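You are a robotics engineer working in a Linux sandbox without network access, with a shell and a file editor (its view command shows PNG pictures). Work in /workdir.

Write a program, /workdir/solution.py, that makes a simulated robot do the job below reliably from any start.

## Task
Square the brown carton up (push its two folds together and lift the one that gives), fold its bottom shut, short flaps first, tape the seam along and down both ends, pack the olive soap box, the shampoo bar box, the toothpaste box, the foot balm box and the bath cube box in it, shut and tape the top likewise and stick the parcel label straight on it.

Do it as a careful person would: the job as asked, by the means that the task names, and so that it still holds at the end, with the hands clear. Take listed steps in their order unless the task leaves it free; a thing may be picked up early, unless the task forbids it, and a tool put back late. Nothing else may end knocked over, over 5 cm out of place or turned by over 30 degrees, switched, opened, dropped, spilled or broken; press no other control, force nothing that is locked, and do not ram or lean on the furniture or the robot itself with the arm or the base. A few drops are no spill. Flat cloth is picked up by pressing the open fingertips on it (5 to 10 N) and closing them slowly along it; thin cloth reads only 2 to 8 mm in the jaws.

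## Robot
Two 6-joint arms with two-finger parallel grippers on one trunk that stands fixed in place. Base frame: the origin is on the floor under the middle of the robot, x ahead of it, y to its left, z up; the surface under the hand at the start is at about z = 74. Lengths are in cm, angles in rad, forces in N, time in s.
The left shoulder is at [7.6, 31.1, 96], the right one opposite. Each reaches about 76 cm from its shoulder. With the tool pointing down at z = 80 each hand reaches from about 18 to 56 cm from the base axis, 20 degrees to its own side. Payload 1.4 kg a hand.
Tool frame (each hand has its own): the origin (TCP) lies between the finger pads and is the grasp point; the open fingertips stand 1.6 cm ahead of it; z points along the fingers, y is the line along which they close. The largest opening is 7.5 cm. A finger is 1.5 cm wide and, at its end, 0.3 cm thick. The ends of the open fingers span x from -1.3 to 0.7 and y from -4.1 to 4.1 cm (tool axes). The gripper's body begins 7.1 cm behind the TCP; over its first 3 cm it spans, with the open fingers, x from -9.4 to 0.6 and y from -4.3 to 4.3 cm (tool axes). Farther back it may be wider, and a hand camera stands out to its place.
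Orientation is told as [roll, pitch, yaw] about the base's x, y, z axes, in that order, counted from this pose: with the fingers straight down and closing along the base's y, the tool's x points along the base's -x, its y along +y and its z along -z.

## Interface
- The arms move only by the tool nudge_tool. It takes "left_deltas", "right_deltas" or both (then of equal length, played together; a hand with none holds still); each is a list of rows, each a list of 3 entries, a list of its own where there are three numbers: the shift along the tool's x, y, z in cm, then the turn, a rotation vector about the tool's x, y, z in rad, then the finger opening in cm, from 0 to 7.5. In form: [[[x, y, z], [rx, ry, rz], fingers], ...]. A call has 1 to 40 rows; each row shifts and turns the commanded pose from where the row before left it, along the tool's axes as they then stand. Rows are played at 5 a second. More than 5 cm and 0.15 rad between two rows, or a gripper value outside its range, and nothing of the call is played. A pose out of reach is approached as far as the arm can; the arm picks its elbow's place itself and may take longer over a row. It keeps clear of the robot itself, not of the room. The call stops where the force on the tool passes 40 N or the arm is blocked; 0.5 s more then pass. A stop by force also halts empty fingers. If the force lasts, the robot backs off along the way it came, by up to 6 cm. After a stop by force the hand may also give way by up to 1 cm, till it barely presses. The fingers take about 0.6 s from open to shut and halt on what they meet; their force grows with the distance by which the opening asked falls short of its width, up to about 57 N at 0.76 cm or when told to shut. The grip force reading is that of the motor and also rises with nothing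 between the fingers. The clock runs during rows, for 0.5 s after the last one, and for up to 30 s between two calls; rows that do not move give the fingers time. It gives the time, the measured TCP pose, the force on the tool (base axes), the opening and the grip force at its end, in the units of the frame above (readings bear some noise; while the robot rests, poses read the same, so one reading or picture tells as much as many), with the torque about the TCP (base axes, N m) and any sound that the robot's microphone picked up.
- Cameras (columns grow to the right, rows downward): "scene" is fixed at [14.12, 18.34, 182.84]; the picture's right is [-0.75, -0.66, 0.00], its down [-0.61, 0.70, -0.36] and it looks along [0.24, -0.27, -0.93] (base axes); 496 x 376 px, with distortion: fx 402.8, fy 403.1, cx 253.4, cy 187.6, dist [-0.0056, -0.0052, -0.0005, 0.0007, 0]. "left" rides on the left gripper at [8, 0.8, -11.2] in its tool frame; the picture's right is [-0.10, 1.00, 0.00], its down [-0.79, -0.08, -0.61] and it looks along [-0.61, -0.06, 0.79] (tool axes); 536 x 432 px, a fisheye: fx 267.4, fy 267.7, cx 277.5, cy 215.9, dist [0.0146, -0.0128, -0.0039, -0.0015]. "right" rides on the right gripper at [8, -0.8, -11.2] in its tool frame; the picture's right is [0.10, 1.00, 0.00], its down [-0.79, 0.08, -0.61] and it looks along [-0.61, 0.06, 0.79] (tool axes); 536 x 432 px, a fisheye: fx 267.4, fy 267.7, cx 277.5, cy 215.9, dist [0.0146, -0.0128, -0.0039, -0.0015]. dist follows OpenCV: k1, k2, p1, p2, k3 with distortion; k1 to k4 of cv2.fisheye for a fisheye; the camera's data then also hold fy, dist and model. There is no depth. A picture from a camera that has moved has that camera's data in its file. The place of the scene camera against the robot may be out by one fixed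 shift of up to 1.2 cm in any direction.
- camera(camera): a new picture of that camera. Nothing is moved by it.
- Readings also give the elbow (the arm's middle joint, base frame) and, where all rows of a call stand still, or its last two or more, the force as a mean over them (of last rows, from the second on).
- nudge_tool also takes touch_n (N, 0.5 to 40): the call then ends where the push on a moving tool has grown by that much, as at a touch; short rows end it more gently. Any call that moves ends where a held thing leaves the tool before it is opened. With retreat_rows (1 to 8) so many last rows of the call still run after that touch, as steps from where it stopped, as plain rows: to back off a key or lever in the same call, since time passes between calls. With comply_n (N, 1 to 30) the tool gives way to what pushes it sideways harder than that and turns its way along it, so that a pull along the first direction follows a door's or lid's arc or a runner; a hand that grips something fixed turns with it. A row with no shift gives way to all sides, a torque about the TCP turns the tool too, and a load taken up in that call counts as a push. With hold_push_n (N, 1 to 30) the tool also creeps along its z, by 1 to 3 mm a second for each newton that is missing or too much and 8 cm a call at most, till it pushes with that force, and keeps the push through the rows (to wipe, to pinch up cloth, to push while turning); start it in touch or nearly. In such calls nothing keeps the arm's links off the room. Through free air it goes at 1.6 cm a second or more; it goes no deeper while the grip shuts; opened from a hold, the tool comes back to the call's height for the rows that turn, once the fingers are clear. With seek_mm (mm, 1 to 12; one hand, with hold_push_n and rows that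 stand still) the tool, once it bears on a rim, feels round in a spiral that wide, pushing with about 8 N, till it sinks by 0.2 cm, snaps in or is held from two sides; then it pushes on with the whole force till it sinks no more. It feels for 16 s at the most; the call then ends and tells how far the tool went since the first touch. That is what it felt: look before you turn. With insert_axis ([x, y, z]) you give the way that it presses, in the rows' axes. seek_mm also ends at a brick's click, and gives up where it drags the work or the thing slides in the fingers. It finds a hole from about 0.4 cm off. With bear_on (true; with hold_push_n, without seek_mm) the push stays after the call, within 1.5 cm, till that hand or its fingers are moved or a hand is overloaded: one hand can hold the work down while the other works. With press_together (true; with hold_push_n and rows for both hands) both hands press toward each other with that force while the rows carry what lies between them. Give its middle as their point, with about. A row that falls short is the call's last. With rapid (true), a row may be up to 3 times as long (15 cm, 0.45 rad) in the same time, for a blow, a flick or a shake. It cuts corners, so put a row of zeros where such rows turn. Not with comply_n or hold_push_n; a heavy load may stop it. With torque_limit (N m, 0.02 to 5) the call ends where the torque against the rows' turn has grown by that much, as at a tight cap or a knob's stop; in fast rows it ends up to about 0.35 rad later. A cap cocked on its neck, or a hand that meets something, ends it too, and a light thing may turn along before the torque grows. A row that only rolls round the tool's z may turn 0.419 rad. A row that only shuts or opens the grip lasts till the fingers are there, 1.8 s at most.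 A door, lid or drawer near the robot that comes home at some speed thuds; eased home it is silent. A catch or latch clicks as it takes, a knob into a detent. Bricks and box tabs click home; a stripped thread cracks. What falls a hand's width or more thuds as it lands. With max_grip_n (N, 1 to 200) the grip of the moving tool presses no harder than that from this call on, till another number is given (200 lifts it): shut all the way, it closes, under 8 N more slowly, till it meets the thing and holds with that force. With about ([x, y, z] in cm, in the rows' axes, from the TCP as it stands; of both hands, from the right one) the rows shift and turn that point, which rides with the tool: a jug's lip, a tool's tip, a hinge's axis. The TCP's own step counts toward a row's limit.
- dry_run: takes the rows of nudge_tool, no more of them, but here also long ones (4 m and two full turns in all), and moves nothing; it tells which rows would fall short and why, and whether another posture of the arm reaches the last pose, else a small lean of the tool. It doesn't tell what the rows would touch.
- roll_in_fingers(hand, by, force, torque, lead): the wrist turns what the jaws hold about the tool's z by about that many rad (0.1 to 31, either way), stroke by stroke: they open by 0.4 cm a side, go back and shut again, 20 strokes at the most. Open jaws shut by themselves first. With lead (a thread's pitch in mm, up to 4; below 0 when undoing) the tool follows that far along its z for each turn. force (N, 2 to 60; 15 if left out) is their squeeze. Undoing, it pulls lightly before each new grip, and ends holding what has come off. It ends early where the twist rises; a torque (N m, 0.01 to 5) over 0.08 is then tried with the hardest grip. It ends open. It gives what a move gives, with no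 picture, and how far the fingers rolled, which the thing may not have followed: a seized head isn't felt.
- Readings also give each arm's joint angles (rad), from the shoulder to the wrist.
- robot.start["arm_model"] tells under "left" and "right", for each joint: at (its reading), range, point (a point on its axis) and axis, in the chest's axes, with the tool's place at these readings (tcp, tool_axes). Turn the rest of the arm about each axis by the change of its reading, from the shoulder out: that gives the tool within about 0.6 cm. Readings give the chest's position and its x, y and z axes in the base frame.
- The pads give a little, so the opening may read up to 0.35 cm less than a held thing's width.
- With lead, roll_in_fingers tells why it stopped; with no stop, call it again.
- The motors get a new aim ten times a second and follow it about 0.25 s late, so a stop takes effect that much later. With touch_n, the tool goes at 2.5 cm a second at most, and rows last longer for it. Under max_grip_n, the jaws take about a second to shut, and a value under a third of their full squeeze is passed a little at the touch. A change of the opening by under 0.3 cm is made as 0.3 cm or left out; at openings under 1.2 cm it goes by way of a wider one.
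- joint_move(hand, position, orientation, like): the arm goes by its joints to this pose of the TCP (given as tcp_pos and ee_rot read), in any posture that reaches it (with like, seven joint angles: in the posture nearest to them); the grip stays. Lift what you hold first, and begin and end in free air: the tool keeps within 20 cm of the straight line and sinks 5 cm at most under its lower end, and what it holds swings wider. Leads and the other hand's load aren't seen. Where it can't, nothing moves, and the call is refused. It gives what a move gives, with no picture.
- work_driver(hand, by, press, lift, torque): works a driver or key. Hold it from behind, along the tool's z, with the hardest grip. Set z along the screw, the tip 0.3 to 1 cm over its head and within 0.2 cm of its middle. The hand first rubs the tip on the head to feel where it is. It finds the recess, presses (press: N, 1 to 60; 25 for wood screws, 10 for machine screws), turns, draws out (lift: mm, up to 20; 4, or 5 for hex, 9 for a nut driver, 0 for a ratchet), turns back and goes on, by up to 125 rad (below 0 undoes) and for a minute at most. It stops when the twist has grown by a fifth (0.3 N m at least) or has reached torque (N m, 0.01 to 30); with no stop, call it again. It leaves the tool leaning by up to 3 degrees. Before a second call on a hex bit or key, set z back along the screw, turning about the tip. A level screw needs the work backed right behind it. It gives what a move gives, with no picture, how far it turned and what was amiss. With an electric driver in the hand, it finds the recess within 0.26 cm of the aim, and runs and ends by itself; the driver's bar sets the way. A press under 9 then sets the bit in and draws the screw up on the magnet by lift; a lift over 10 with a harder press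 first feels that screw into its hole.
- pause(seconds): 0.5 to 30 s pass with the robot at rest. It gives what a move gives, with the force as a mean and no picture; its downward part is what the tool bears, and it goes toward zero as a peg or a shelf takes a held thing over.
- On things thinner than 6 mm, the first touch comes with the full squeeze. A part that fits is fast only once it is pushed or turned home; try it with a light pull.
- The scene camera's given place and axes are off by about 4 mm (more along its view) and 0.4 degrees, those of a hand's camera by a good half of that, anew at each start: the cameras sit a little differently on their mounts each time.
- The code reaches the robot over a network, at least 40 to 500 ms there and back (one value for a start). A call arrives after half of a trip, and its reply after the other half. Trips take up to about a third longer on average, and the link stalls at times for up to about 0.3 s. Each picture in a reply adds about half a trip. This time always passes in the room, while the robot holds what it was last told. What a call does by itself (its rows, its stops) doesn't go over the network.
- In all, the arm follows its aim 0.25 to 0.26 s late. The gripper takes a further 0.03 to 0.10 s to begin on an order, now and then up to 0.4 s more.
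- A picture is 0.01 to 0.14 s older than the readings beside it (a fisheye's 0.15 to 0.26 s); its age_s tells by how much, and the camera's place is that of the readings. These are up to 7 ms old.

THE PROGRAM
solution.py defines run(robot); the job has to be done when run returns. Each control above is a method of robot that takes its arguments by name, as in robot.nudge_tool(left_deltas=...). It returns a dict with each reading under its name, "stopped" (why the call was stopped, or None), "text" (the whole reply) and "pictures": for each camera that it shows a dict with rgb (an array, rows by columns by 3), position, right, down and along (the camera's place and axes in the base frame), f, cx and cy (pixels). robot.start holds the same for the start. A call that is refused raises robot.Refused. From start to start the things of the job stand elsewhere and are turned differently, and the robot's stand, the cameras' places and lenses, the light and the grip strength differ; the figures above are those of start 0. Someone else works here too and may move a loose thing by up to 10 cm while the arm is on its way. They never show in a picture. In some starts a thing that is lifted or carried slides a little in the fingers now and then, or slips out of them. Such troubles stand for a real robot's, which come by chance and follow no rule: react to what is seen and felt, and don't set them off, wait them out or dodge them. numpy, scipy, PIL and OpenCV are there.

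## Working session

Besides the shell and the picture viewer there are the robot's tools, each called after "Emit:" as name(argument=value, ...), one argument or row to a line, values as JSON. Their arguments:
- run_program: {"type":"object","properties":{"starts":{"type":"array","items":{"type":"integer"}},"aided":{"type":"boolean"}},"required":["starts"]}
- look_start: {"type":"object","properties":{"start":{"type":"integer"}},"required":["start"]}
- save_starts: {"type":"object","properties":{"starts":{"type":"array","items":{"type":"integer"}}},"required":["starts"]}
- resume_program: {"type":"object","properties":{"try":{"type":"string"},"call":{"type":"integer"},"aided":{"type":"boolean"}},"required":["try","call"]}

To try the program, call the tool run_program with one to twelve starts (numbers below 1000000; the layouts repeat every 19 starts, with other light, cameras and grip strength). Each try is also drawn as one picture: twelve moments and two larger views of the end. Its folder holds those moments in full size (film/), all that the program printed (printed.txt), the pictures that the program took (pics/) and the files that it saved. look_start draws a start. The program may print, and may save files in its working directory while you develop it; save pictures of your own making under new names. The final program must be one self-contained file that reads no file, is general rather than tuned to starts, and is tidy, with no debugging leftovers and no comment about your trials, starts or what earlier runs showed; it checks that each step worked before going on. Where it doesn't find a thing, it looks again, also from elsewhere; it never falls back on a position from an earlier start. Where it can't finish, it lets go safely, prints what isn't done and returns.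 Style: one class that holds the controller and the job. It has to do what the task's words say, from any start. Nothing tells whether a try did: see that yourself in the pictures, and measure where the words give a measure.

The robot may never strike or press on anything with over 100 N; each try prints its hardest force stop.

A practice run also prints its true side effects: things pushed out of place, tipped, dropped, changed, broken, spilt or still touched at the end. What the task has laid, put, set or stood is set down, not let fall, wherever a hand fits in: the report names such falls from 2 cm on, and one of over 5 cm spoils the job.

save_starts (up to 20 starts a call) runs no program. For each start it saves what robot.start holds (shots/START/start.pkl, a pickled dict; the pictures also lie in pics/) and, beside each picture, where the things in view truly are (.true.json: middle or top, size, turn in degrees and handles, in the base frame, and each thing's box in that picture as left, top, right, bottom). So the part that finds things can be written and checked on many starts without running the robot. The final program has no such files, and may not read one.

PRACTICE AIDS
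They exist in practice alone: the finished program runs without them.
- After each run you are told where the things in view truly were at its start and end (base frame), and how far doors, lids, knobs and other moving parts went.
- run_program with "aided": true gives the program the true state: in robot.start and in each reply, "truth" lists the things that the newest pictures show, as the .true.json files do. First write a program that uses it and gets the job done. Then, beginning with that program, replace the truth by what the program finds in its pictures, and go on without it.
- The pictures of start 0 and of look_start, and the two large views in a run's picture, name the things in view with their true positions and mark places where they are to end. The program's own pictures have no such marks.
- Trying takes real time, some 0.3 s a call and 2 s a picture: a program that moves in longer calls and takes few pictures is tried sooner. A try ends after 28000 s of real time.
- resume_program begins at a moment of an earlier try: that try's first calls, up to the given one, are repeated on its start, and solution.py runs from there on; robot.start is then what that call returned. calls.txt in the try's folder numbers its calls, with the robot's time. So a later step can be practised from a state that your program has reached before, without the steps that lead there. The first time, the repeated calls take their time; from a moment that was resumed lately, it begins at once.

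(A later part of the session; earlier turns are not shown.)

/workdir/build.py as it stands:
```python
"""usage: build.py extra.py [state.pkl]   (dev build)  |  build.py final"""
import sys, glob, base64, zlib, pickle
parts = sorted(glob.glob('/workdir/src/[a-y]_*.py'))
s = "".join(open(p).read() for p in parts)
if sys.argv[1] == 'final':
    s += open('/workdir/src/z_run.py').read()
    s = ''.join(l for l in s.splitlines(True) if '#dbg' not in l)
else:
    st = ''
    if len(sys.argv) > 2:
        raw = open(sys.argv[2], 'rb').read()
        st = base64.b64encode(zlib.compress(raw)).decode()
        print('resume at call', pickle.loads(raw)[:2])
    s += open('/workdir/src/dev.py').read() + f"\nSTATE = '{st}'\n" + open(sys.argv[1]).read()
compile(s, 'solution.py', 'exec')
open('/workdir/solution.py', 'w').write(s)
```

View /workdir/w/m.png

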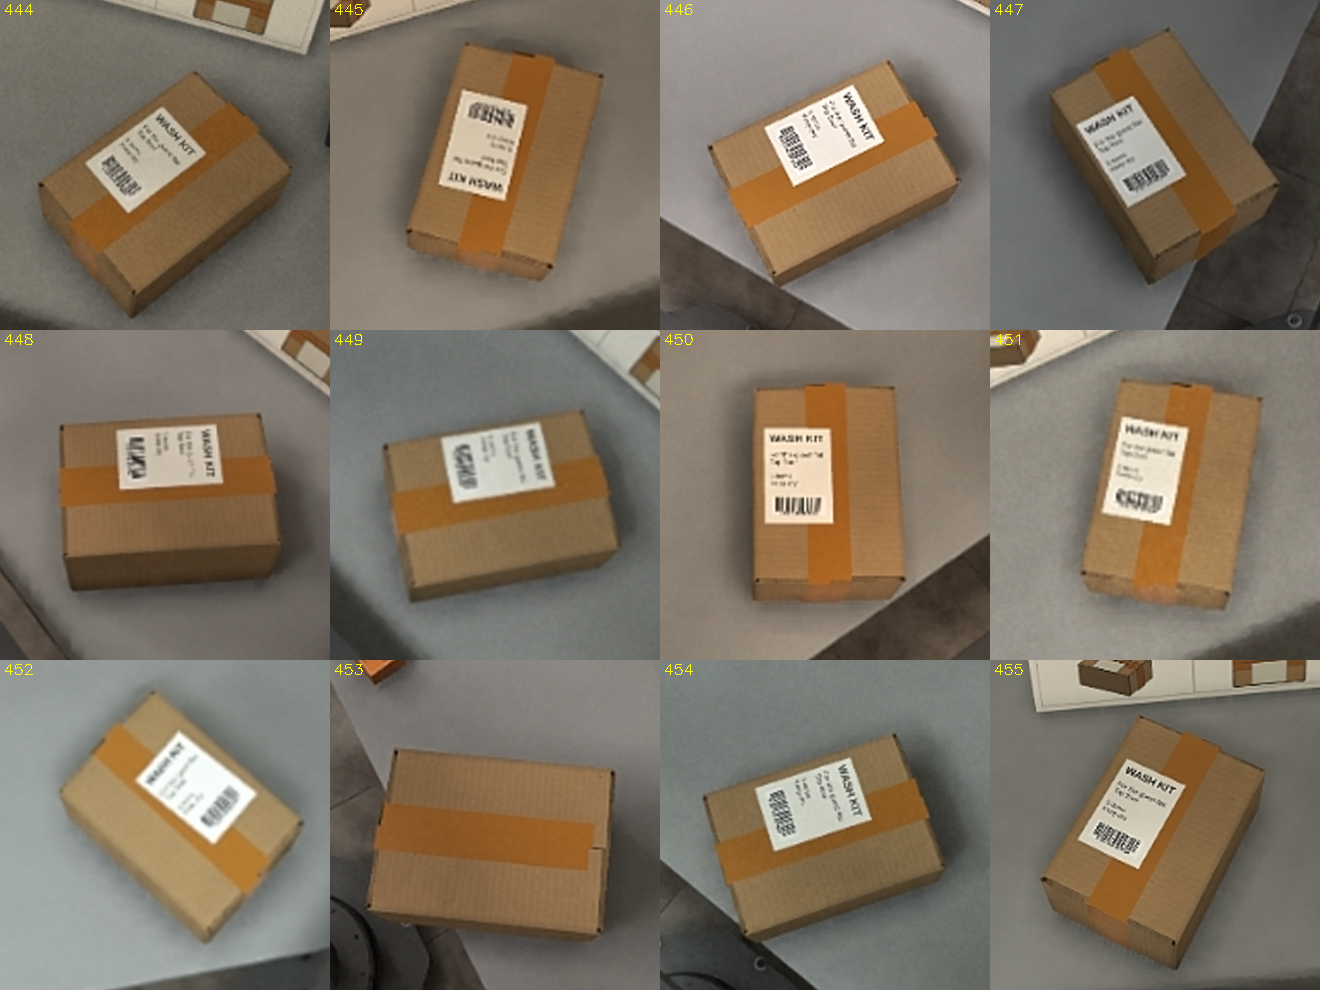

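View /workdir/runs/125_start453/film.png

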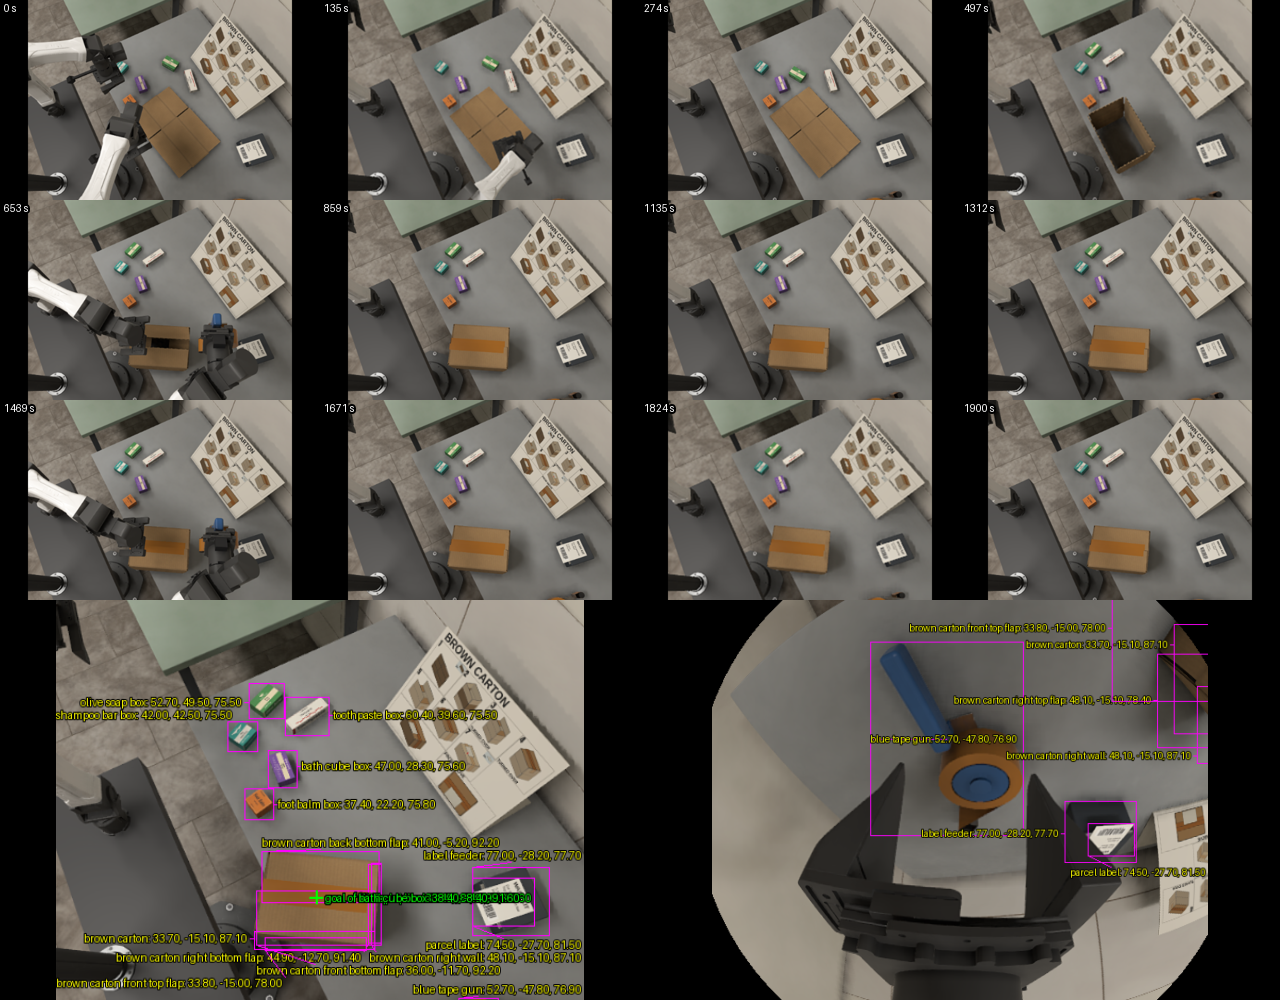

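```bash
cd /workdir && cat src/i_gun.py
```

```text
    # ---------------------------------------------------------------- the tape gun

    @staticmethod
    def gun_aim(centre, R, lean=18, side=1, gap=0.0):
        """The tool at the gun's handle, leaning toward its nose; for taping, with the camera on that side (1)."""
        hold = leaning(AHEAD, lean, side * AHEAD)
        return Aim(centre + R @ GUN_GRIP, R @ hold, gap, None, hold.T @ (GUN_ROLLER - GUN_GRIP))

    def at_gun(self, pose, grip, *heights, gap=0.0, roll=0):
        """The aims at and over the gun as it lies there, with the tool rolled so far round its handle."""
        aims = [self.gun_aim(np.array([*pose[:2], 76.9 + z]), turned(UP, pose[2]), *grip, gap) for z in heights]
        return [aim._replace(R=turned(heading(pose[2]), roll) @ aim.R) for aim in aims]

    def take_gun(self, grip=(18, 1), lift=8, roll=0):
        self.travel(right=self.at_gun(self.poses["gun"], grip, 8, gap=6.0, roll=roll), rest=2)
        self.confirm("gun", "right")
        if self.gun_home is None:
            self.gun_home = self.poses["gun"]
        self.move(right=self.at_gun(self.poses["gun"], grip, 4, 0, gap=6.0, roll=roll), step=2.0)
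        self.come_down("right")
        self.fingers("right", 3.2, rest=1, max_grip_n=200)
        self.fingers("right", 0.0)
        self.dbg("gun", "right")  #dbg
        if not 1.8 < self.opening("right") < 2.6 + abs(roll) / 30 + 2.2 * bool(self.sizes["gun"]):
            raise Trouble("the tape gun's handle is not in the fingers")
        hold = self.gun_aim(np.zeros(3), np.eye(3), *grip)
        R = turned(AHEAD, -self.sizes["gun"]) @ hold.R
        balls = np.column_stack([(GUN_BALLS[:, :3] - hold.p) @ R, GUN_BALLS[:, 3]])
        self.held["right"] = Load(balls, (np.array([1.0, 0.0, -0.3]) - hold.p) @ R, 4.5)
        self.carrying["right"] = "gun", grip
        del self.blocks["gun"]
        self.move(right=self.at_gun(self.poses["gun"], grip, lift, roll=roll), step=2.0)

    def lay_gun(self, pose, lift=7, roll=0):
        """Lays the gun down, or with the tool rolled sets it on its edge, from which it sinks as the fingers leave it."""
        over, near, down = self.at_gun(pose, self.carrying["right"][1], *np.add([lift, 1.5, 0], abs(roll) / 40), roll=roll)
        self.travel(right=over)
        self.move(right=near, step=2.0)
        self.move(right=down._replace(push=-5.5 * UP), step=0.5)
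        self.held["right"] = self.carrying["right"] = None
        self.move(right=down)
        self.fingers("right", 5.0 if roll else 6.0)
        self.set_pose("gun", pose)
        self.move(right=self.shifted("right", -6 * down.R[:, 2] if roll else 8 * UP))
        self.dbg_thing("gun", pose)  #dbg

    def shift_gun(self, goal):
        """Lays the gun there by whichever grip serves both places, or turned only halfway where none does. A gun that
        does not lie on its plate is rolled toward it; one that cannot be gripped is dragged nearer."""
        start, rest = self.poses["gun"], self.sizes["gun"]
        halfway = np.array([*goal[:2], goal[2] + wrapped(start[2] - goal[2]) / 2])

        def plan(_, pose, hold, turn):
            lean, side, roll = hold
            over, down = self.at_gun(pose, (lean, side), 8 + abs(roll) / 8, abs(turn) / 40, gap=6.0, roll=turn)
            return [*self.at_gun(start, (lean, side), 8, 0, gap=6.0, roll=roll), over, down,
                    down._replace(p=down.p - 6 * down.R[:, 2] * bool(turn))]

        holds = choices(graded(range(-40, 51, 10), 20, 40), graded((-1, 1)), graded((-35, -20, 0, 20, 35), 0, 12))
        below = [*self.blocks["gun"], level_block(*start[:2], TABLE, (80, 80, 0))]
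        holds = [(cost, hold) for cost, hold in holds if body_gap(plan("right", goal, hold, 0)[1], below) > 0]
        poses = [(0, goal)] + [(3, halfway)] * bool(self.room(outline(moved(bulk_of("gun"), *halfway)), ("gun",)) > 0.5)
        turns = graded({0: [0], 90: [-60, -50], 180: [88, -88], -90: [60, 50]}[rest])
        try:
            pose, (*grip, roll), turn = self.choose(["right"], plan, choices(poses, holds, turns), "move the tape gun",
                                                    ignore=("gun", "table", *CARTON))[1]
        except NoWay:
            self.gun_home = start if self.gun_home is None else self.gun_home
            return self.drag("gun")
        self.take_gun(grip, 4 + abs(roll) / 8 + 2 * bool(rest), roll)
        self.lay_gun(pose, 4 + abs(roll) / 8, turn)
        if rest:
            self.locate("gun")

    def ready_gun(self):
        """Sees to it that the gun lies out of the way, and such that the hand can take it for taping."""
        def fits(pose, slack):
            points, aims = outline(moved(bulk_of("gun"), *pose)[::2], 4.0), self.at_gun(pose, (18, 1), 8, 0, gap=6.0)
            reach, clear = self.rate("right", aims, (*self.blocks, "table", "arm"))
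            return (reach > 0.02 + 0.06 * slack and clear > 2 * slack + 0.3
                    and min(block_distance(site, points).min() for site in sites) > 2 * slack
                    and self.room(points, ("gun",)) > 3 * slack - 1
                    and (not slack or self.table_margin([pose[:2]]) > min(margin, 6)))

        home = self.poses["gun"] if self.gun_home is None else self.gun_home
        sites = [level_block(*self.site("flat")[0], TABLE, (36, 52, 20))]
        if self.carton.shear < 10:
            sites += self.flat_sweep(self.flat_place(("gun", *BOXES)))
        margin = self.table_margin([home[:2]])
        changes = choices(graded(range(-12, 13, 3), 0, 10), graded(range(-21, 10, 3), 0, 10), graded(range(0, 71, 5), 0, 40))
        for _ in range(4):
            if not self.sizes["gun"] and fits(self.poses["gun"], 0):
                return
            pose = next((home + change for slack in (1, 0.4) for _, change in changes if fits(home + change, slack)), None)
            if pose is None:
                raise Trouble("there is no room for the tape gun")
            self.shift_gun(pose)
        if self.sizes["gun"]:
            raise Trouble("the tape gun does not come to lie on its plate")

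    def return_gun(self):
        """Lays the gun back where it was."""
        for _ in range(4):
            self.locate("gun")
            off = self.poses["gun"] - self.gun_home
            if not self.sizes["gun"] and np.hypot(*off[:2]) < 2.0 and abs(wrapped(off[2])) < 12:
                return
            self.shift_gun(self.gun_home)
        raise Trouble("the tape gun does not come to lie where it was")
```

```bash
cd /workdir && grep -n "def " src/f_flaps.py src/y_job.py | head -80; cat runs/125_start453/printed.txt; sed -n '/def aim_roller/,$p' src/f_flaps.py | head -220
```

```text
src/f_flaps.py:4:    def at_flap(self, k, posture, bent, push=0.0, off=0.0, along=0.0, outward=0.0):
src/f_flaps.py:16:    def on_flap(self, hand, k):
src/f_flaps.py:24:    def folding(self, angles):
src/f_flaps.py:30:    def shut_short_flaps(self, **last):
src/f_flaps.py:34:        def way(hand, count):
src/f_flaps.py:37:        def plan(hand, *posture):
src/f_flaps.py:48:        def both(steps):
src/f_flaps.py:65:    def tuck_in(self):
src/f_flaps.py:69:        def plan(_, *posture):
src/f_flaps.py:82:    def pin_short_flap(self):
src/f_flaps.py:86:        def plan(_, *posture):
src/f_flaps.py:101:    def slipperiness(self, hand, k, along, posture):
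src/f_flaps.py:109:    def fold_down(self, hands, alongs):
src/f_flaps.py:115:        def aims(hand, option, *part):
src/f_flaps.py:118:        def plan(hand, *option):
src/f_flaps.py:161:    def let_flaps_up(self):
src/f_flaps.py:166:    def shut_long_flaps(self):
src/f_flaps.py:186:    def seam(self):
src/f_flaps.py:191:    def hold_seam(self):
src/f_flaps.py:195:        def plan(hand, slant):
src/f_flaps.py:209:    def roller(self, along, height, lean, forward=0.0, down=0.0, aside=0.0):
src/f_flaps.py:216:    def roll(self, *steps, step=1.5):
src/f_flaps.py:224:    def steer(self):
src/f_flaps.py:230:    def roll_along(self, steps):
src/f_flaps.py:244:    def aim_roller(self):
src/f_flaps.py:249:        def rows(image, middles):
src/f_flaps.py:263:    def side_hold(self):
src/f_flaps.py:268:        def plan(hand, along, spin, lean, sweep):
src/f_flaps.py:284:    def tape(self):
src/f_flaps.py:342:    def taped(self):
src/f_flaps.py:347:        def shows(view, stations):
src/y_job.py:4:    def withdraw(self):
src/y_job.py:6:        def back_off(hand, *shifts):
src/y_job.py:36:    def look_over(self):
src/y_job.py:50:    def make_room(self):
src/y_job.py:57:    def open_carton(self):
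src/y_job.py:75:    def bring_to(self, name):
src/y_job.py:83:    def fold_shut(self):
src/y_job.py:101:    def tape_shut(self):
src/y_job.py:120:    def turn_over(self):
src/y_job.py:134:    def pack_box(self):
src/y_job.py:163:    def stick_label(self):
src/y_job.py:179:    def attempt(self, step):
src/y_job.py:197:    def steps(self):
src/y_job.py:205:    def run(self):
Trouble: the gun has slipped out of the fingers.
Trouble: the tape does not lie along the seam and down both ends.
Trouble: the tape does not lie along the seam and down both ends.
Trouble: the tape does not lie along the seam and down both ends.
Trouble: the tape does not lie along the seam and down both ends.
Trouble: the tape does not lie along the seam and down both ends.
Not done: tape the bottom; turn the carton over; pack box 1 of 5; pack box 2 of 5; pack box 3 of 5; pack box 4 of 5; pack box 5 of 5; fold the top shut; tape the top; put the tape gun back; stick the label on.
    def aim_roller(self):
        """Looks along the held seam with the left hand's camera, and makes up for how far the roller hangs beside it."""
        top, d, across = self.seam()
        view, aside = self.look("left"), np.arange(-6, 6.01, 0.1)

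        def rows(image, middles):
            return sampled(image, project(view, np.array(middles)[:, None] + aside[:, None] * across))

        tape = rows(view.tint @ unit(TINTS["tape"]), [top - 8 * d + z * UP for z in np.arange(2.0, 6.1, 0.25)]) > 0.62
        middles = [aside[row].mean() for row in tape if 42 < row.sum() < 62]
        light = rows(view.light, [top + along * d for along in range(-6, 1)]).mean(0)
        seam = aside[np.argmin(light - ndimage.median_filter(light, 15) + 0.02 * aside ** 2)]
        read = (self.point("right", self.aim["right"].at) - top) @ across
        print("      roller", F(tape.sum(1), 0), F(middles), "seam", F([seam, read, (light - ndimage.median_filter(light, 15)).min()], 2))  #dbg
        if len(middles) > 1 and abs(offset := seam + read - np.median(middles)) < 2.2:
            self.roller_offset = offset
        elif self.tries < 3:
            raise Trouble("the tape gun has shifted in the fingers")

    def side_hold(self):
        """Aims for the left hand to press on the carton's top from the side, out of the gun's way, and with the
        fingers' ends: their thin edges would dig into the card."""
        top, d, across = self.seam()

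        def plan(hand, along, spin, lean, sweep):
            R = tilted(spin, lean, sweep, -across)
            return [fingertip(top + along * d + 6.3 * across + z * UP, R, 0.0, -push * UP)
                    for z, push in ((3, 0), (0, 16))]

        later = self.solved("right", [self.roller(*s) for s in ((-2, 1.2, -5), (4, 1.2, 20), (10, 1.2, 42),
                                                                (13, -6, 46), (19, -6, 30))])[0]
        options = choices(graded((-3, 0, 3), 0, 20), graded(range(0, 360, 45)), graded(range(0, 46, 15), 30, 100),
                          graded(range(-45, 46, 15), 0, 100))
        options = [(cost, option) for cost, option in options if abs(tilted(*option[1:])[2, 1]) < 0.63]
        found = self.ranked("left", plan, options, (*CARTON, "arm"), count=60)
        if not found:
            raise Trouble("there is no way to hold the carton for the tape")
        return max(found, key=lambda f: f[0] + min(2.5, self.arms_apart(
            "right", later, self.solved("left", f[2])[0][1], None, 0.0).min()))[2]

    def tape(self):
        """Lays one strip up the right end, along the seam and down the left end, and pulls it off there."""
        d = self.seam()[1]
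        end, leg = LONG + CARD + 1.2, 7.0
        self.roller_offset = self.roller_trim = 0.0
        steady = self.side_hold()
        self.travel(right=self.roller(-end - 3.5, 4, 8))
        self.hold_seam()
        self.dbg("hold", "left")  #dbg
        self.roll((-8, 4, -5), step=2.5)
        self.wait(0.5)
        self.aim_roller()
        _, level = self.roll((-8, 3.5, -5, 0, 0, -5.5), (-8, 1.2, -5, 0, 3, -5.5))
        if not -0.2 < level < 2.6:
            raise Trouble("the roller does not find the carton's top")
        self.roll((-8, level + 2, -5, 0, 0, -5.5), (-end - 3.5, level + 2, 6), (-end - 3.5, level - leg, -5), step=2.0)
        wall, _ = self.roll((-end, level - leg, -5), (-end, level - leg, -5, 4.5))
        if abs(wall + end) > 2.5:
            raise Trouble("the roller does not find the carton's end")
        far = wall + 2 * end
        along, z = self.roll((wall, level - leg, -5, 7), (wall, level - 3.3, -5, 7, -1))
        tipped = np.clip(0.85 * (along - wall - 0.6), 0, 1.5)  # how far this end has risen as the carton gives way
        self.roll((wall, 2 * level - 5.3 - z + tipped, -5, 6.5, -1))
        wall = max(wall, self.roll((wall, level - 2 + 0.7 * tipped, -5, 0.8))[0] + 0.25)
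        for over in np.array([0.7, 1.4, 2.1]) + 0.7 * tipped:
            along, z = self.roll((wall, level + over, -5, 0.5, -0.5), (wall + 1.9 + over / 2, level + over, -5, 0, -0.5))
            if along > wall + 1.6 and self.roll((along, level, -5, 0.5, 2), (along, level, -5, 0.8, 9))[1] > level - 1.2:
                break
            self.roll((wall - 1, level - 2, -5))
        else:
            raise Trouble("the roller does not get onto the carton")
        self.roll_along([(along, level, -5, 1.2, 11) for along in wall + np.linspace(3.5, 9.5, 5)])
        self.move(left=self.shifted("left", 3 * UP + 1 * d))
        self.travel(left=steady[0]._replace(gap=0.0))
        self.move(left=steady[1], step=1.2)
        self.dbg("steady", "left")  #dbg
        leans, presses = (-1, 4, 10, 17, 24, 31, 39), (11, 11, 11, 10.5, 10, 9.5, 9)
        level = self.roll_along([(along, level, lean, 1.2, press)
                                 for along, lean, press in zip(np.linspace(wall + 11, far - 5.6, 7), leans, presses)])
        for along in (far - 4, *np.arange(far - 2.4, far + 3.5, 0.8)):
            wall, z = self.roll((along, level, 46, 1, 7))
            if z < level - 1.2:
                break
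        else:
            raise Trouble("the roller does not get off the carton")
        self.roller_trim = 0.0
        self.roll((wall, z, 46), (wall, level - 2.6, 46))
        wall, _ = self.roll((wall - 1.5, level - 2.6, 46, -3, 0.8))
        for down in (2.4, 4.5, leg + 0.6):
            self.steer()
            self.roll((wall, level - down, 46, -5, 0.9))
        self.roll((wall, level - leg, 46), (wall + 1.5, level - leg, 38))
        for out in (3, 5, 7, 9, 11):
            self.roll((wall + out, level - leg + 0.3 * out, 35 - 1.5 * out))
            if "snap" in self.last["text"]:
                break
        self.move(left=steady[0])

    def taped(self):
        """Whether tape shows along the whole seam and down both ends."""
        above = self.see_carton(*part_shut(self.carton))
        top, d, across = self.seam()

        def shows(view, stations):
            points = np.array(stations)[:, None] + np.linspace(-6.5, 6.5, 27)[:, None] * across
            tan = sampled(view.tint @ unit(TINTS["tape"]), project(view, points))
            strip, beside = np.sort(tan[:, 9:18])[:, -4], np.median(np.hstack([tan[:, :5], tan[:, -5:]]), axis=1)
            print("      tape", F(strip, 2), F(strip - beside, 2))  #dbg
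            return bool(np.all(strip > beside + 0.05))

        stations = top + np.arange(-10, 11, 2)[:, None] * d
        if not shows(above, stations[in_sight(above, stations)]):
            return False
        for hand, side in SIDE.items():
            edge = top + side * (LONG + CARD) * d
            if any(self.look_at(hand, edge - 4 * UP, far, face=side * d, slant=72.5) for far in (24, 20, 28)):
                if not shows(self.look(hand), [edge - down * UP for down in (1.5, 2.5, 3.5)]):
                    return False
            self.park(hand)
        return True
```

```bash
cd /workdir && cut -c1-170 runs/125_start453/calls.txt | sed -n '225,335p'
```

```text
225 691.6 s nudge_tool
226 693.0 s nudge_tool
227 694.4 s nudge_tool
228 695.7 s nudge_tool
229 697.0 s nudge_tool
230 698.4 s nudge_tool
231 699.7 s nudge_tool
232 700.9 s nudge_tool
233 702.3 s nudge_tool
234 703.7 s nudge_tool
235 704.6 s nudge_tool
236 705.7 s nudge_tool
237 707.0 s nudge_tool
238 708.8 s nudge_tool
239 709.9 s nudge_tool
240 710.8 s nudge_tool
241 711.8 s nudge_tool
242 712.8 s nudge_tool
243 714.3 s nudge_tool
244 719.9 s nudge_tool
245 728.1 s nudge_tool
246 729.4 s nudge_tool
247 732.8 s nudge_tool
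248 733.7 s nudge_tool
249 735.5 s nudge_tool
250 736.8 s nudge_tool
251 741.3 s nudge_tool
252 741.5 s camera
253 751.2 s nudge_tool
254 751.4 s camera
255 756.8 s nudge_tool
256 762.2 s nudge_tool
257 762.5 s camera
258 764.2 s nudge_tool
259 769.0 s nudge_tool
260 769.2 s camera
261 803.0 s nudge_tool
262 803.2 s camera
263 817.2 s nudge_tool
264 818.5 s nudge_tool
265 819.6 s nudge_tool
266 820.9 s nudge_tool
267 822.0 s nudge_tool
268 823.1 s nudge_tool
269 824.5 s nudge_tool
270 825.8 s nudge_tool
271 828.3 s nudge_tool
272 835.8 s nudge_tool
273 836.9 s nudge_tool
274 838.0 s nudge_tool
275 839.0 s nudge_tool
276 839.9 s nudge_tool
277 841.0 s nudge_tool
278 842.2 s nudge_tool
279 843.4 s nudge_tool
280 844.5 s nudge_tool
281 846.3 s nudge_tool
282 849.0 s pause
283 852.2 s nudge_tool
284 858.4 s nudge_tool
285 858.6 s camera
286 862.0 s camera
287 896.0 s nudge_tool
288 896.3 s camera
289 904.8 s nudge_tool
290 905.0 s camera
291 907.4 s nudge_tool
292 908.7 s nudge_tool
293 910.4 s nudge_tool
294 912.4 s nudge_tool
295 921.8 s nudge_tool
296 927.3 s nudge_tool
297 927.5 s camera
298 931.8 s nudge_tool
299 933.3 s nudge_tool
300 934.5 s pause
301 934.7 s camera
302 937.0 s nudge_tool
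303 940.2 s nudge_tool
304 942.3 s nudge_tool
305 944.0 s nudge_tool
306 945.2 s nudge_tool
307 946.7 s nudge_tool
308 948.5 s nudge_tool
309 950.0 s nudge_tool
310 951.7 s nudge_tool
311 953.7 s nudge_tool
312 954.9 s nudge_tool
313 956.3 s nudge_tool
314 957.5 s nudge_tool
315 958.6 s nudge_tool
316 959.8 s nudge_tool
317 961.4 s nudge_tool
318 964.4 s nudge_tool
319 967.2 s nudge_tool
320 968.5 s nudge_tool
321 969.8 s nudge_tool
322 971.1 s nudge_tool
323 972.5 s nudge_tool
324 973.8 s nudge_tool
325 975.1 s nudge_tool
326 976.5 s nudge_tool
327 977.9 s nudge_tool
328 979.0 s nudge_tool
329 980.4 s nudge_tool
330 981.7 s nudge_tool
331 982.8 s nudge_tool
332 984.0 s nudge_tool
333 985.3 s nudge_tool
334 987.0 s nudge_tool
335 988.1 s nudge_tool
```

```bash
cd /workdir && sed -n '186,243p' src/f_flaps.py; sed -n '1,215p' src/y_job.py; ls runs/125_start453/pics | grep png | tr '\n' ' '; cat w/seep.py
```

```text
    def seam(self):
        """The middle of the shut carton's top, the way along the seam toward the left, and the way across it."""
        d = self.carton.R[:, 0] * np.sign(self.carton.R[1, 0])
        return self.carton.centre + (HINGE[1] + CARD / 2) * UP, d, np.cross(d, UP)

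    def hold_seam(self):
        """Presses both long flaps down with the left hand's two fingers."""
        top, d, _ = self.seam()

        def plan(hand, slant):
            return [fingertip(top + 7.5 * d + z * UP, leaning(-d, slant, d), gap, -push * UP, np.array([0.4, 0.0, 1.6]))
                    for z, gap, push in ((9, 7.5, 0), (4.5, 7.5, 0), (2.8, 6.6, 8), (0.1, 5.6, 16))]

        option = self.choose(["left"], plan, choices(graded(range(0, 51, 10), 30, 40)), "hold the flaps down",
                             ignore=CARTON)[1]
        aims = plan("left", *option)
        self.approach(left=aims[0], ignore=("carton",))
        self.creased = False
        self.move(left=aims[1:], step=1.2, rest=2)
        if abs(self.point("left", aims[-1].at)[2] - top[2]) > 1.4:
            raise Trouble("the long flaps are not flat under the fingers")
        self.note(self.carton._replace(flaps=(90, 90, 90, 90)))

    def roller(self, along, height, lean, forward=0.0, down=0.0, aside=0.0):
        """The aim that has the gun's roller there at the seam, its handle leaning forward, with that push."""
        top, d, across = self.seam()
        R = turned(d, 3.5) @ turned(across, -lean) @ np.column_stack([-UP, -d, -across])
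        spot = top + along * d + height * UP + (aside + self.roller_offset + self.roller_trim) * across
        return self.gun_aim(spot - R @ GUN_ROLLER, R)._replace(push=forward * d - down * UP)

    def roll(self, *steps, step=1.5):
        """Takes the roller through these steps. Gives where it is then read: along the seam and over the top."""
        self.move(right=[self.roller(*s) for s in steps], step=step, turn=0.08)
        self.dbg_roller(steps[-1])  #dbg
        top, d, _ = self.seam()
        off = self.point("right", self.aim["right"].at) - top
        return off @ d, off[2]

    def steer(self):
        """Makes up for how far the roller has strayed from the seam."""
        top, _, across = self.seam()
        astray = (self.point("right", self.aim["right"].at) - top) @ across - self.roller_offset
        self.roller_trim = np.clip(self.roller_trim - 0.6 * astray, -1.5, 1.5)

    def roll_along(self, steps):
        """Takes the roller along the top, step by step, and back a little where no tape is heard to come off.
        Gives its height at the end."""
        k, silent, spare = 0, 0, 2
        while k < len(steps):
            z = self.roll(steps[k])[1]
            if abs(z - steps[k][1]) > 1.5:
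                raise Trouble("the roller does not stay on the carton's top")
            self.steer()
            k, silent = k + 1, 0 if "rip" in self.last["text"] else silent + 1
            if silent == 3 and spare:
                k, silent, spare = max(k - 4, 0), -2, spare - 1
        return z


    # ---------------------------------------------------------------- the job

    def withdraw(self):
        """Sets down what the hands carry, lets go of all else and takes the hands away."""
        def back_off(hand, *shifts):
            for by in shifts:
                with contextlib.suppress(Trouble):
                    return self.move(**{hand: self.shifted(hand, by)}, step=1.5)

        for hand in SIDE:
            if self.carrying[hand] and self.carrying[hand][0] == "carton":
                self.carrying[hand] = None
                back_off(hand, -3.0 * UP)
            if self.carrying[hand] and self.carrying[hand][0] != "label" and self.opening(hand) < 1.2:
                self.held[hand] = self.carrying[hand] = None
        for hand in sorted(SIDE, key=lambda hand: not self.carrying[hand]):
            self.take_up(hand)
            if self.carrying[hand]:
                back_off(hand, 10 * UP, 6 * UP, 3 * UP)
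            elif not self.is_parked(hand):
                self.fingers(hand, min(self.opening(hand) + 2.5, 7.5) if self.opening(hand) > 0.1 else 0.0)
                back_off(hand, 2 * UP - 4 * self.aim[hand].R[:, 2], 5 * UP, 4 * UP + 3 * AHEAD)
        self.park(*(hand for hand in SIDE if not self.carrying[hand]))
        for hand in SIDE:
            if self.carrying[hand] and self.carrying[hand][0] == "gun":
                self.lay_gun(self.poses["gun"])
            elif self.carrying[hand] and self.carrying[hand][0] in BOXES:
                self.park(hand)
                view = self.look("scene")
                for name in set(BOXES) - {*self.packed, self.carrying[hand][0]}:
                    self.find(name, view)
                self.put_aside(hand, self.carrying[hand][0], self.free_places(hand, self.carrying[hand][0]))
        self.park()

    def look_over(self):
        """Finds the carton and the loose things anew."""
        if self.table is None:
            return
        if self.carton.shear < 10:
            self.locate("flat")
            view = self.look("scene")
        else:
            standing = self.carton.R[2, 2] > 0.5 and (max(self.carton.flaps) > 0 or self.packed)
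            view = self.see_carton(*part_shut(self.carton) if standing else tumbled(self.carton))
        for name in ("gun", *BOXES):
            if name not in self.packed and not (name in self.blocks and self.refine(name, view, self.poses[name])):
                self.locate(name, view)

    def make_room(self):
        """Takes the gun and the boxes out of the carton's way."""
        self.ready_gun()
        self.clear_site(wait=True)
        self.place_flat()
        self.clear_site()

    def open_carton(self):
        """Squares the carton up and stands it on the site with its bottom flaps on top."""
        for _ in range(8):
            tube, (place, yaw) = self.carton, self.site("fold")
            if tube.R[2, 2] > 0.5:
                if abs(tube.shear - 90) < 4:
                    return
                self.shear_square(place, yaw)
            elif tube.shear > 22:
                self.stand_up(place, yaw + 12)
            else:
                if self.tries:
                    self.make_room()
                self.place_flat()
                self.square_up()
            self.see_carton(tube)
        raise Trouble("the carton does not stay square")

    def bring_to(self, name):
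        for _ in range(4):
            if self.is_at(name):
                return
            tube = self.carton
            (self.slide_carton if min(tube.flaps) > 30 else self.swing_round)(*self.site(name))
            self.see_carton(tube)

    def fold_shut(self):
        """Folds the flaps at the upper end, the short ones first."""
        self.let_flaps_up()
        if max(self.carton.flaps[1::2]) < 20:
            self.bring_to("fold")
            if self.carton.shut and 50 < max(self.carton.flaps) < 80:
                with contextlib.suppress(NoWay):
                    self.tuck_in()
            most = min(152 + 4 * self.tries, 160)
            self.shut_short_flaps(left=most, right=108 if self.carton.shut else most)
            self.see_carton()
            self.bring_to("tape")
        elif min(self.carton.flaps) > 30 and not self.is_at("tape", 4, 12):
            self.bring_to("tape")
        self.shut_long_flaps()
        self.see_carton(*part_shut(self.carton))
        self.creased = True

    def tape_shut(self):
        """Tapes the seam at the upper end."""
        if not self.creased:
            if min(self.carton.flaps) > 80 and self.taped():
                return
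            self.fold_shut()
        self.locate("gun")
        self.ready_gun()
        self.take_gun()
        try:
            self.tape()
        finally:
            self.keep_clear_of(self.carton._replace(flaps=(90, 50, 90, 50)))
        self.park("left")
        self.lay_gun(self.poses["gun"])
        if not self.taped():
            self.let_flaps_up()
            raise Trouble("the tape does not lie along the seam and down both ends")

    def turn_over(self):
        """Stands the carton on its taped bottom."""
        if not self.carton.shut:
            self.note(self.carton._replace(R=self.carton.R * [1, -1, -1], shear=90.0, shut=True, flaps=(0, 0, 0, 0)))
        for _ in range(5):
            if self.carton.R[2, 2] > 0.5:
                return
            if self.carton.R[2, 2] < -0.5:
                self.tip_over()
            else:
                self.stand_up(*self.site("pack"))
            self.see_carton(*tumbled(self.carton))
        raise Trouble("the carton does not come to stand on its bottom")

    def pack_box(self):
        """Packs the next box, or first its neighbour where that is nearer to hand, and sees that it lies in the carton."""
        try:
            self.clear_site()
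        except NoWay:
            self.make_way()
            self.clear_site()
        name, *later = (name for name in PLACES if name not in self.packed)
        if len(later) == 2 and self.far(name) - REACHES[name] > max(self.far(later[0]) - REACHES[later[0]], 3):
            name = later[0]
        self.bring_to("pack")
        before, mishap = self.shows_inside(name), None
        try:
            try:
                self.pack(name)
            except NoWay:
                self.fetch(name, 56)
                self.pack(name)
        except Trouble as trouble:
            mishap = trouble
            self.withdraw()
        after = self.shows_inside(name)
        print("   changed", len(before) / 4, (len(after) - len(before)) / 4, F(np.percentile(after[:, 0], [0, 20, 50, 80, 100])) if len(after) else "")  #dbg
        self.park()
        if len(after) < len(before) + 34 and (mishap or self.find(name, self.look("scene"))):
            raise mishap or Trouble(f"the {name} is not in the carton")
        self.packed.append(name)
        self.dbg_packed()  #dbg

    def stick_label(self):
        """Sticks the label on, and sees that it lies straight."""
        if self.carrying["right"] or not self.label_shows():
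            if not self.carrying["right"]:
                self.take_label()
            self.lay_label()
            if not self.label_shows():
                raise Trouble("the label is not on the carton")
        self.press_label()
        self.see_carton()
        if not self.label_shows():
            raise Trouble("the label does not stay on the carton")
        askew = abs(wrapped(self.poses["label"][2] - bearing(self.carton.R[:, 0]), 180))
        if askew > 8:
            print(f"The label has stuck {askew:.0f} degrees askew.")

    def attempt(self, step):
        """Does a step. After a trouble it lets go, looks again and takes the step up anew. Tells whether it is done."""
        self.body_margin = 0.0
        for self.tries in range(5):
            try:
                if self.tries:
                    self.withdraw()
                    if not any(self.carrying.values()):
                        self.look_over()
                step()
                return True
            except (Trouble, self.robot.Refused) as trouble:
                self.dbg_trouble(trouble)  #dbg
                print(f"Trouble: {trouble}.")
                if isinstance(trouble, NoWay):
                    self.body_margin /= 2
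        return False

    def steps(self):
        return [("find the things", self.survey), ("make room", self.make_room),
                ("square the carton up", self.open_carton), ("fold the bottom shut", self.fold_shut),
                ("tape the bottom", self.tape_shut), ("turn the carton over", self.turn_over),
                *((f"pack box {k + 1} of {len(BOXES)}", self.pack_box) for k in range(len(BOXES))),
                ("fold the top shut", self.fold_shut), ("tape the top", self.tape_shut),
                ("put the tape gun back", self.return_gun), ("stick the label on", self.stick_label)]

    def run(self):
        """Does the steps in their order; where one cannot be done, it leaves things safe and says what is left."""
        steps = self.steps()
        for k, (_, step) in enumerate(steps):
            if not self.attempt(step):
                self.attempt(self.withdraw)
                if self.gun_home is not None and step != self.return_gun:
                    self.attempt(self.return_gun)
                print("Not done: " + "; ".join(what for what, _ in steps[k:]) + ".")
                return
        print("The carton is packed, taped and labelled.")
000_left.png 000_right.png 000_scene.png 001_scene.png 003_scene.png 006_left.png 008_left.png 011_left.png 014_left.png 016_left.png 019_left.png 022_left.png 024_left.png 027_left.png 029_left.png 032_left.png 037_right.png 040_right.png 042_right.png 045_right.png 047_right.png 050_right.png 052_right.png 055_right.png 057_right.png 060_right.png 062_right.png 065_scene.png 068_right.png 070_right.png 082_scene.png 083_scene.png 086_right.png 088_right.png 108_scene.png 110_left.png 127_scene.png 129_left.png 139_scene.png 141_scene.png 146_scene.png 147_scene.png 149_scene.png 161_scene.png 163_scene.png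 173_scene.png 175_scene.png 185_scene.png 187_scene.png 192_scene.png 194_scene.png 201_scene.png 203_scene.png 219_scene.png 220_scene.png 222_right.png 224_right.png 232_scene.png 236_left.png 283_scene.png 285_left.png 288_right.png 291_scene.png 293_right.png 317_scene.png 318_scene.png 320_right.png 322_right.png 330_scene.png 334_left.png 383_scene.png 385_left.png 388_right.png 391_scene.png 393_right.png 417_scene.png 418_scene.png 420_right.png 422_right.png 429_scene.png 433_left.png 479_scene.png 481_left.png 484_right.png 487_scene.png 489_right.png 513_scene.png 514_scene.png 516_right.png 518_right.png 525_scene.png 529_left.png 577_scene.png 579_left.png 582_right.png 585_scene.png 587_right.png 610_scene.png 611_scene.png 613_right.png 615_right.png 622_scene.png 626_left.png 674_scene.png 676_left.png 679_right.png 683_scene.png 685_right.png 687_right.png 699_scene.png 701_right.png """seep.py cols scale run:picnumber[:x0,y0,x1,y1] ... (numbers as in the pics folder)"""
from vis import *
import glob
ims=[]; run=None
for a in sys.argv[3:]:
    p=a.split(':')
    if '_' in p[0]: run=p.pop(0).replace('_','_start')
    im=cv2.imread(glob.glob(f'/workdir/runs/{run}/pics/{int(p[0]):03d}_*.png')[0])
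    if len(p)>1: c=[int(v) for v in p[1].split(',')]; im=im[c[1]:c[3],c[0]:c[2]]
    sc=float(sys.argv[2]); im=cv2.resize(im,None,fx=sc,fy=sc,interpolation=cv2.INTER_CUBIC if sc>1 else cv2.INTER_AREA)
    cv2.putText(im,run[-3:]+':'+p[0],(3,14),0,0.5,(0,255,255),1); ims.append(im)
sheet(ims,int(sys.argv[1]))
```

```bash
cd /workdir && w/py seep.py 4 0.62 125_453:219 236 283 285 288 334 383 385 388 433 479 484 529 582 674 679
```

```text
(no output)
```

View /workdir/w/m.png

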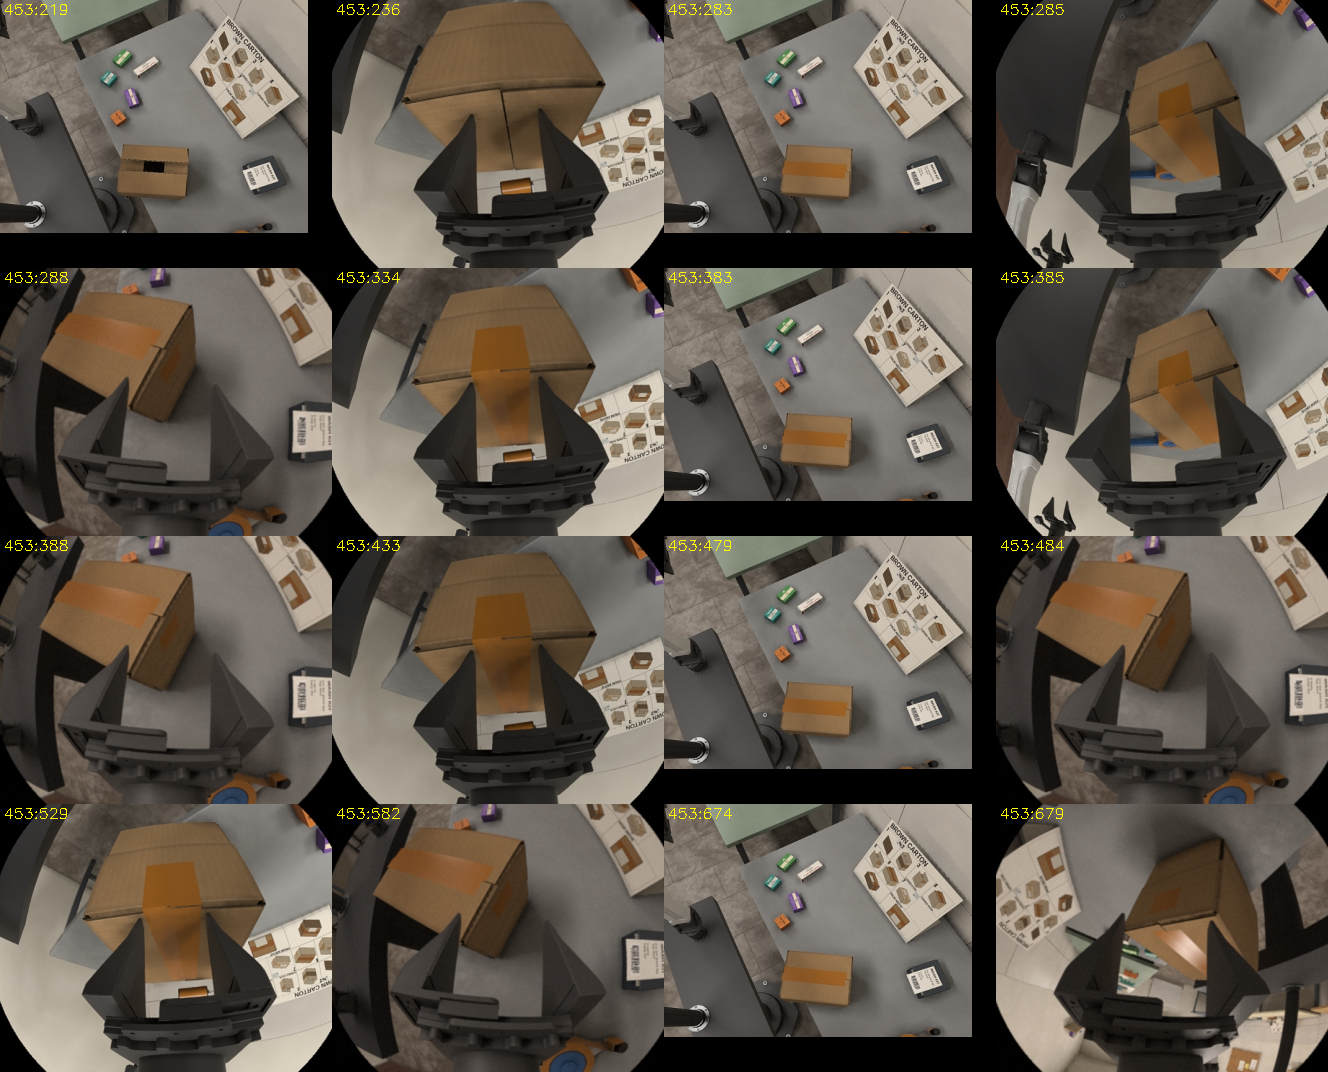

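```bash
cd /workdir; cat w/e42.py; grep -n -A14 "def dbg_roller" -r w/*.py src/*.py build.py | head -40
```

```text
def run(robot):
    stages(robot)
src/dev.py:92:    def dbg_roller(self, step):
src/dev.py-93-        top, d, n = self.seam()
src/dev.py-94-        at = self.aim["right"].at; p = self.point("right", at) - top; f = self.felt("right", at)
src/dev.py-95-        c = (self.truth(quiet=True).get("brown carton") or {})
src/dev.py-96-        print(f"  R{self.robot.n}", F(step), "->", F([p @ d, p @ n, p[2]]), "f", F([f @ d, f @ n, f[2]]), c.get("centre", ""), c.get("yaw", ""), self.last["stopped"] or "", *re.findall("heard.*", self.last["text"]))
src/dev.py-97-
src/dev.py-98-    def dbg_pictures(self):
src/dev.py-99-        self.robot.camera(camera="left")
src/dev.py-100-        T = self.truth("", "scene", True)
src/dev.py-101-        g = T.get("blue tape gun") or {}
src/dev.py-102-        if "handles" in g:
src/dev.py-103-            top, d, n = self.seam()
src/dev.py-104-            v = unit(np.array(g["centre"]) - g["handles"][0]); R = frame(-n - (-n @ v) * v, v) @ turned(UP, -9.9)
src/dev.py-105-            p = np.array(g["centre"]) + R @ GUN_ROLLER - top
src/dev.py-106-            print("       TRUE roller", F([p @ d, p @ n, p[2]]), g["tilt"], g["yaw"])
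```

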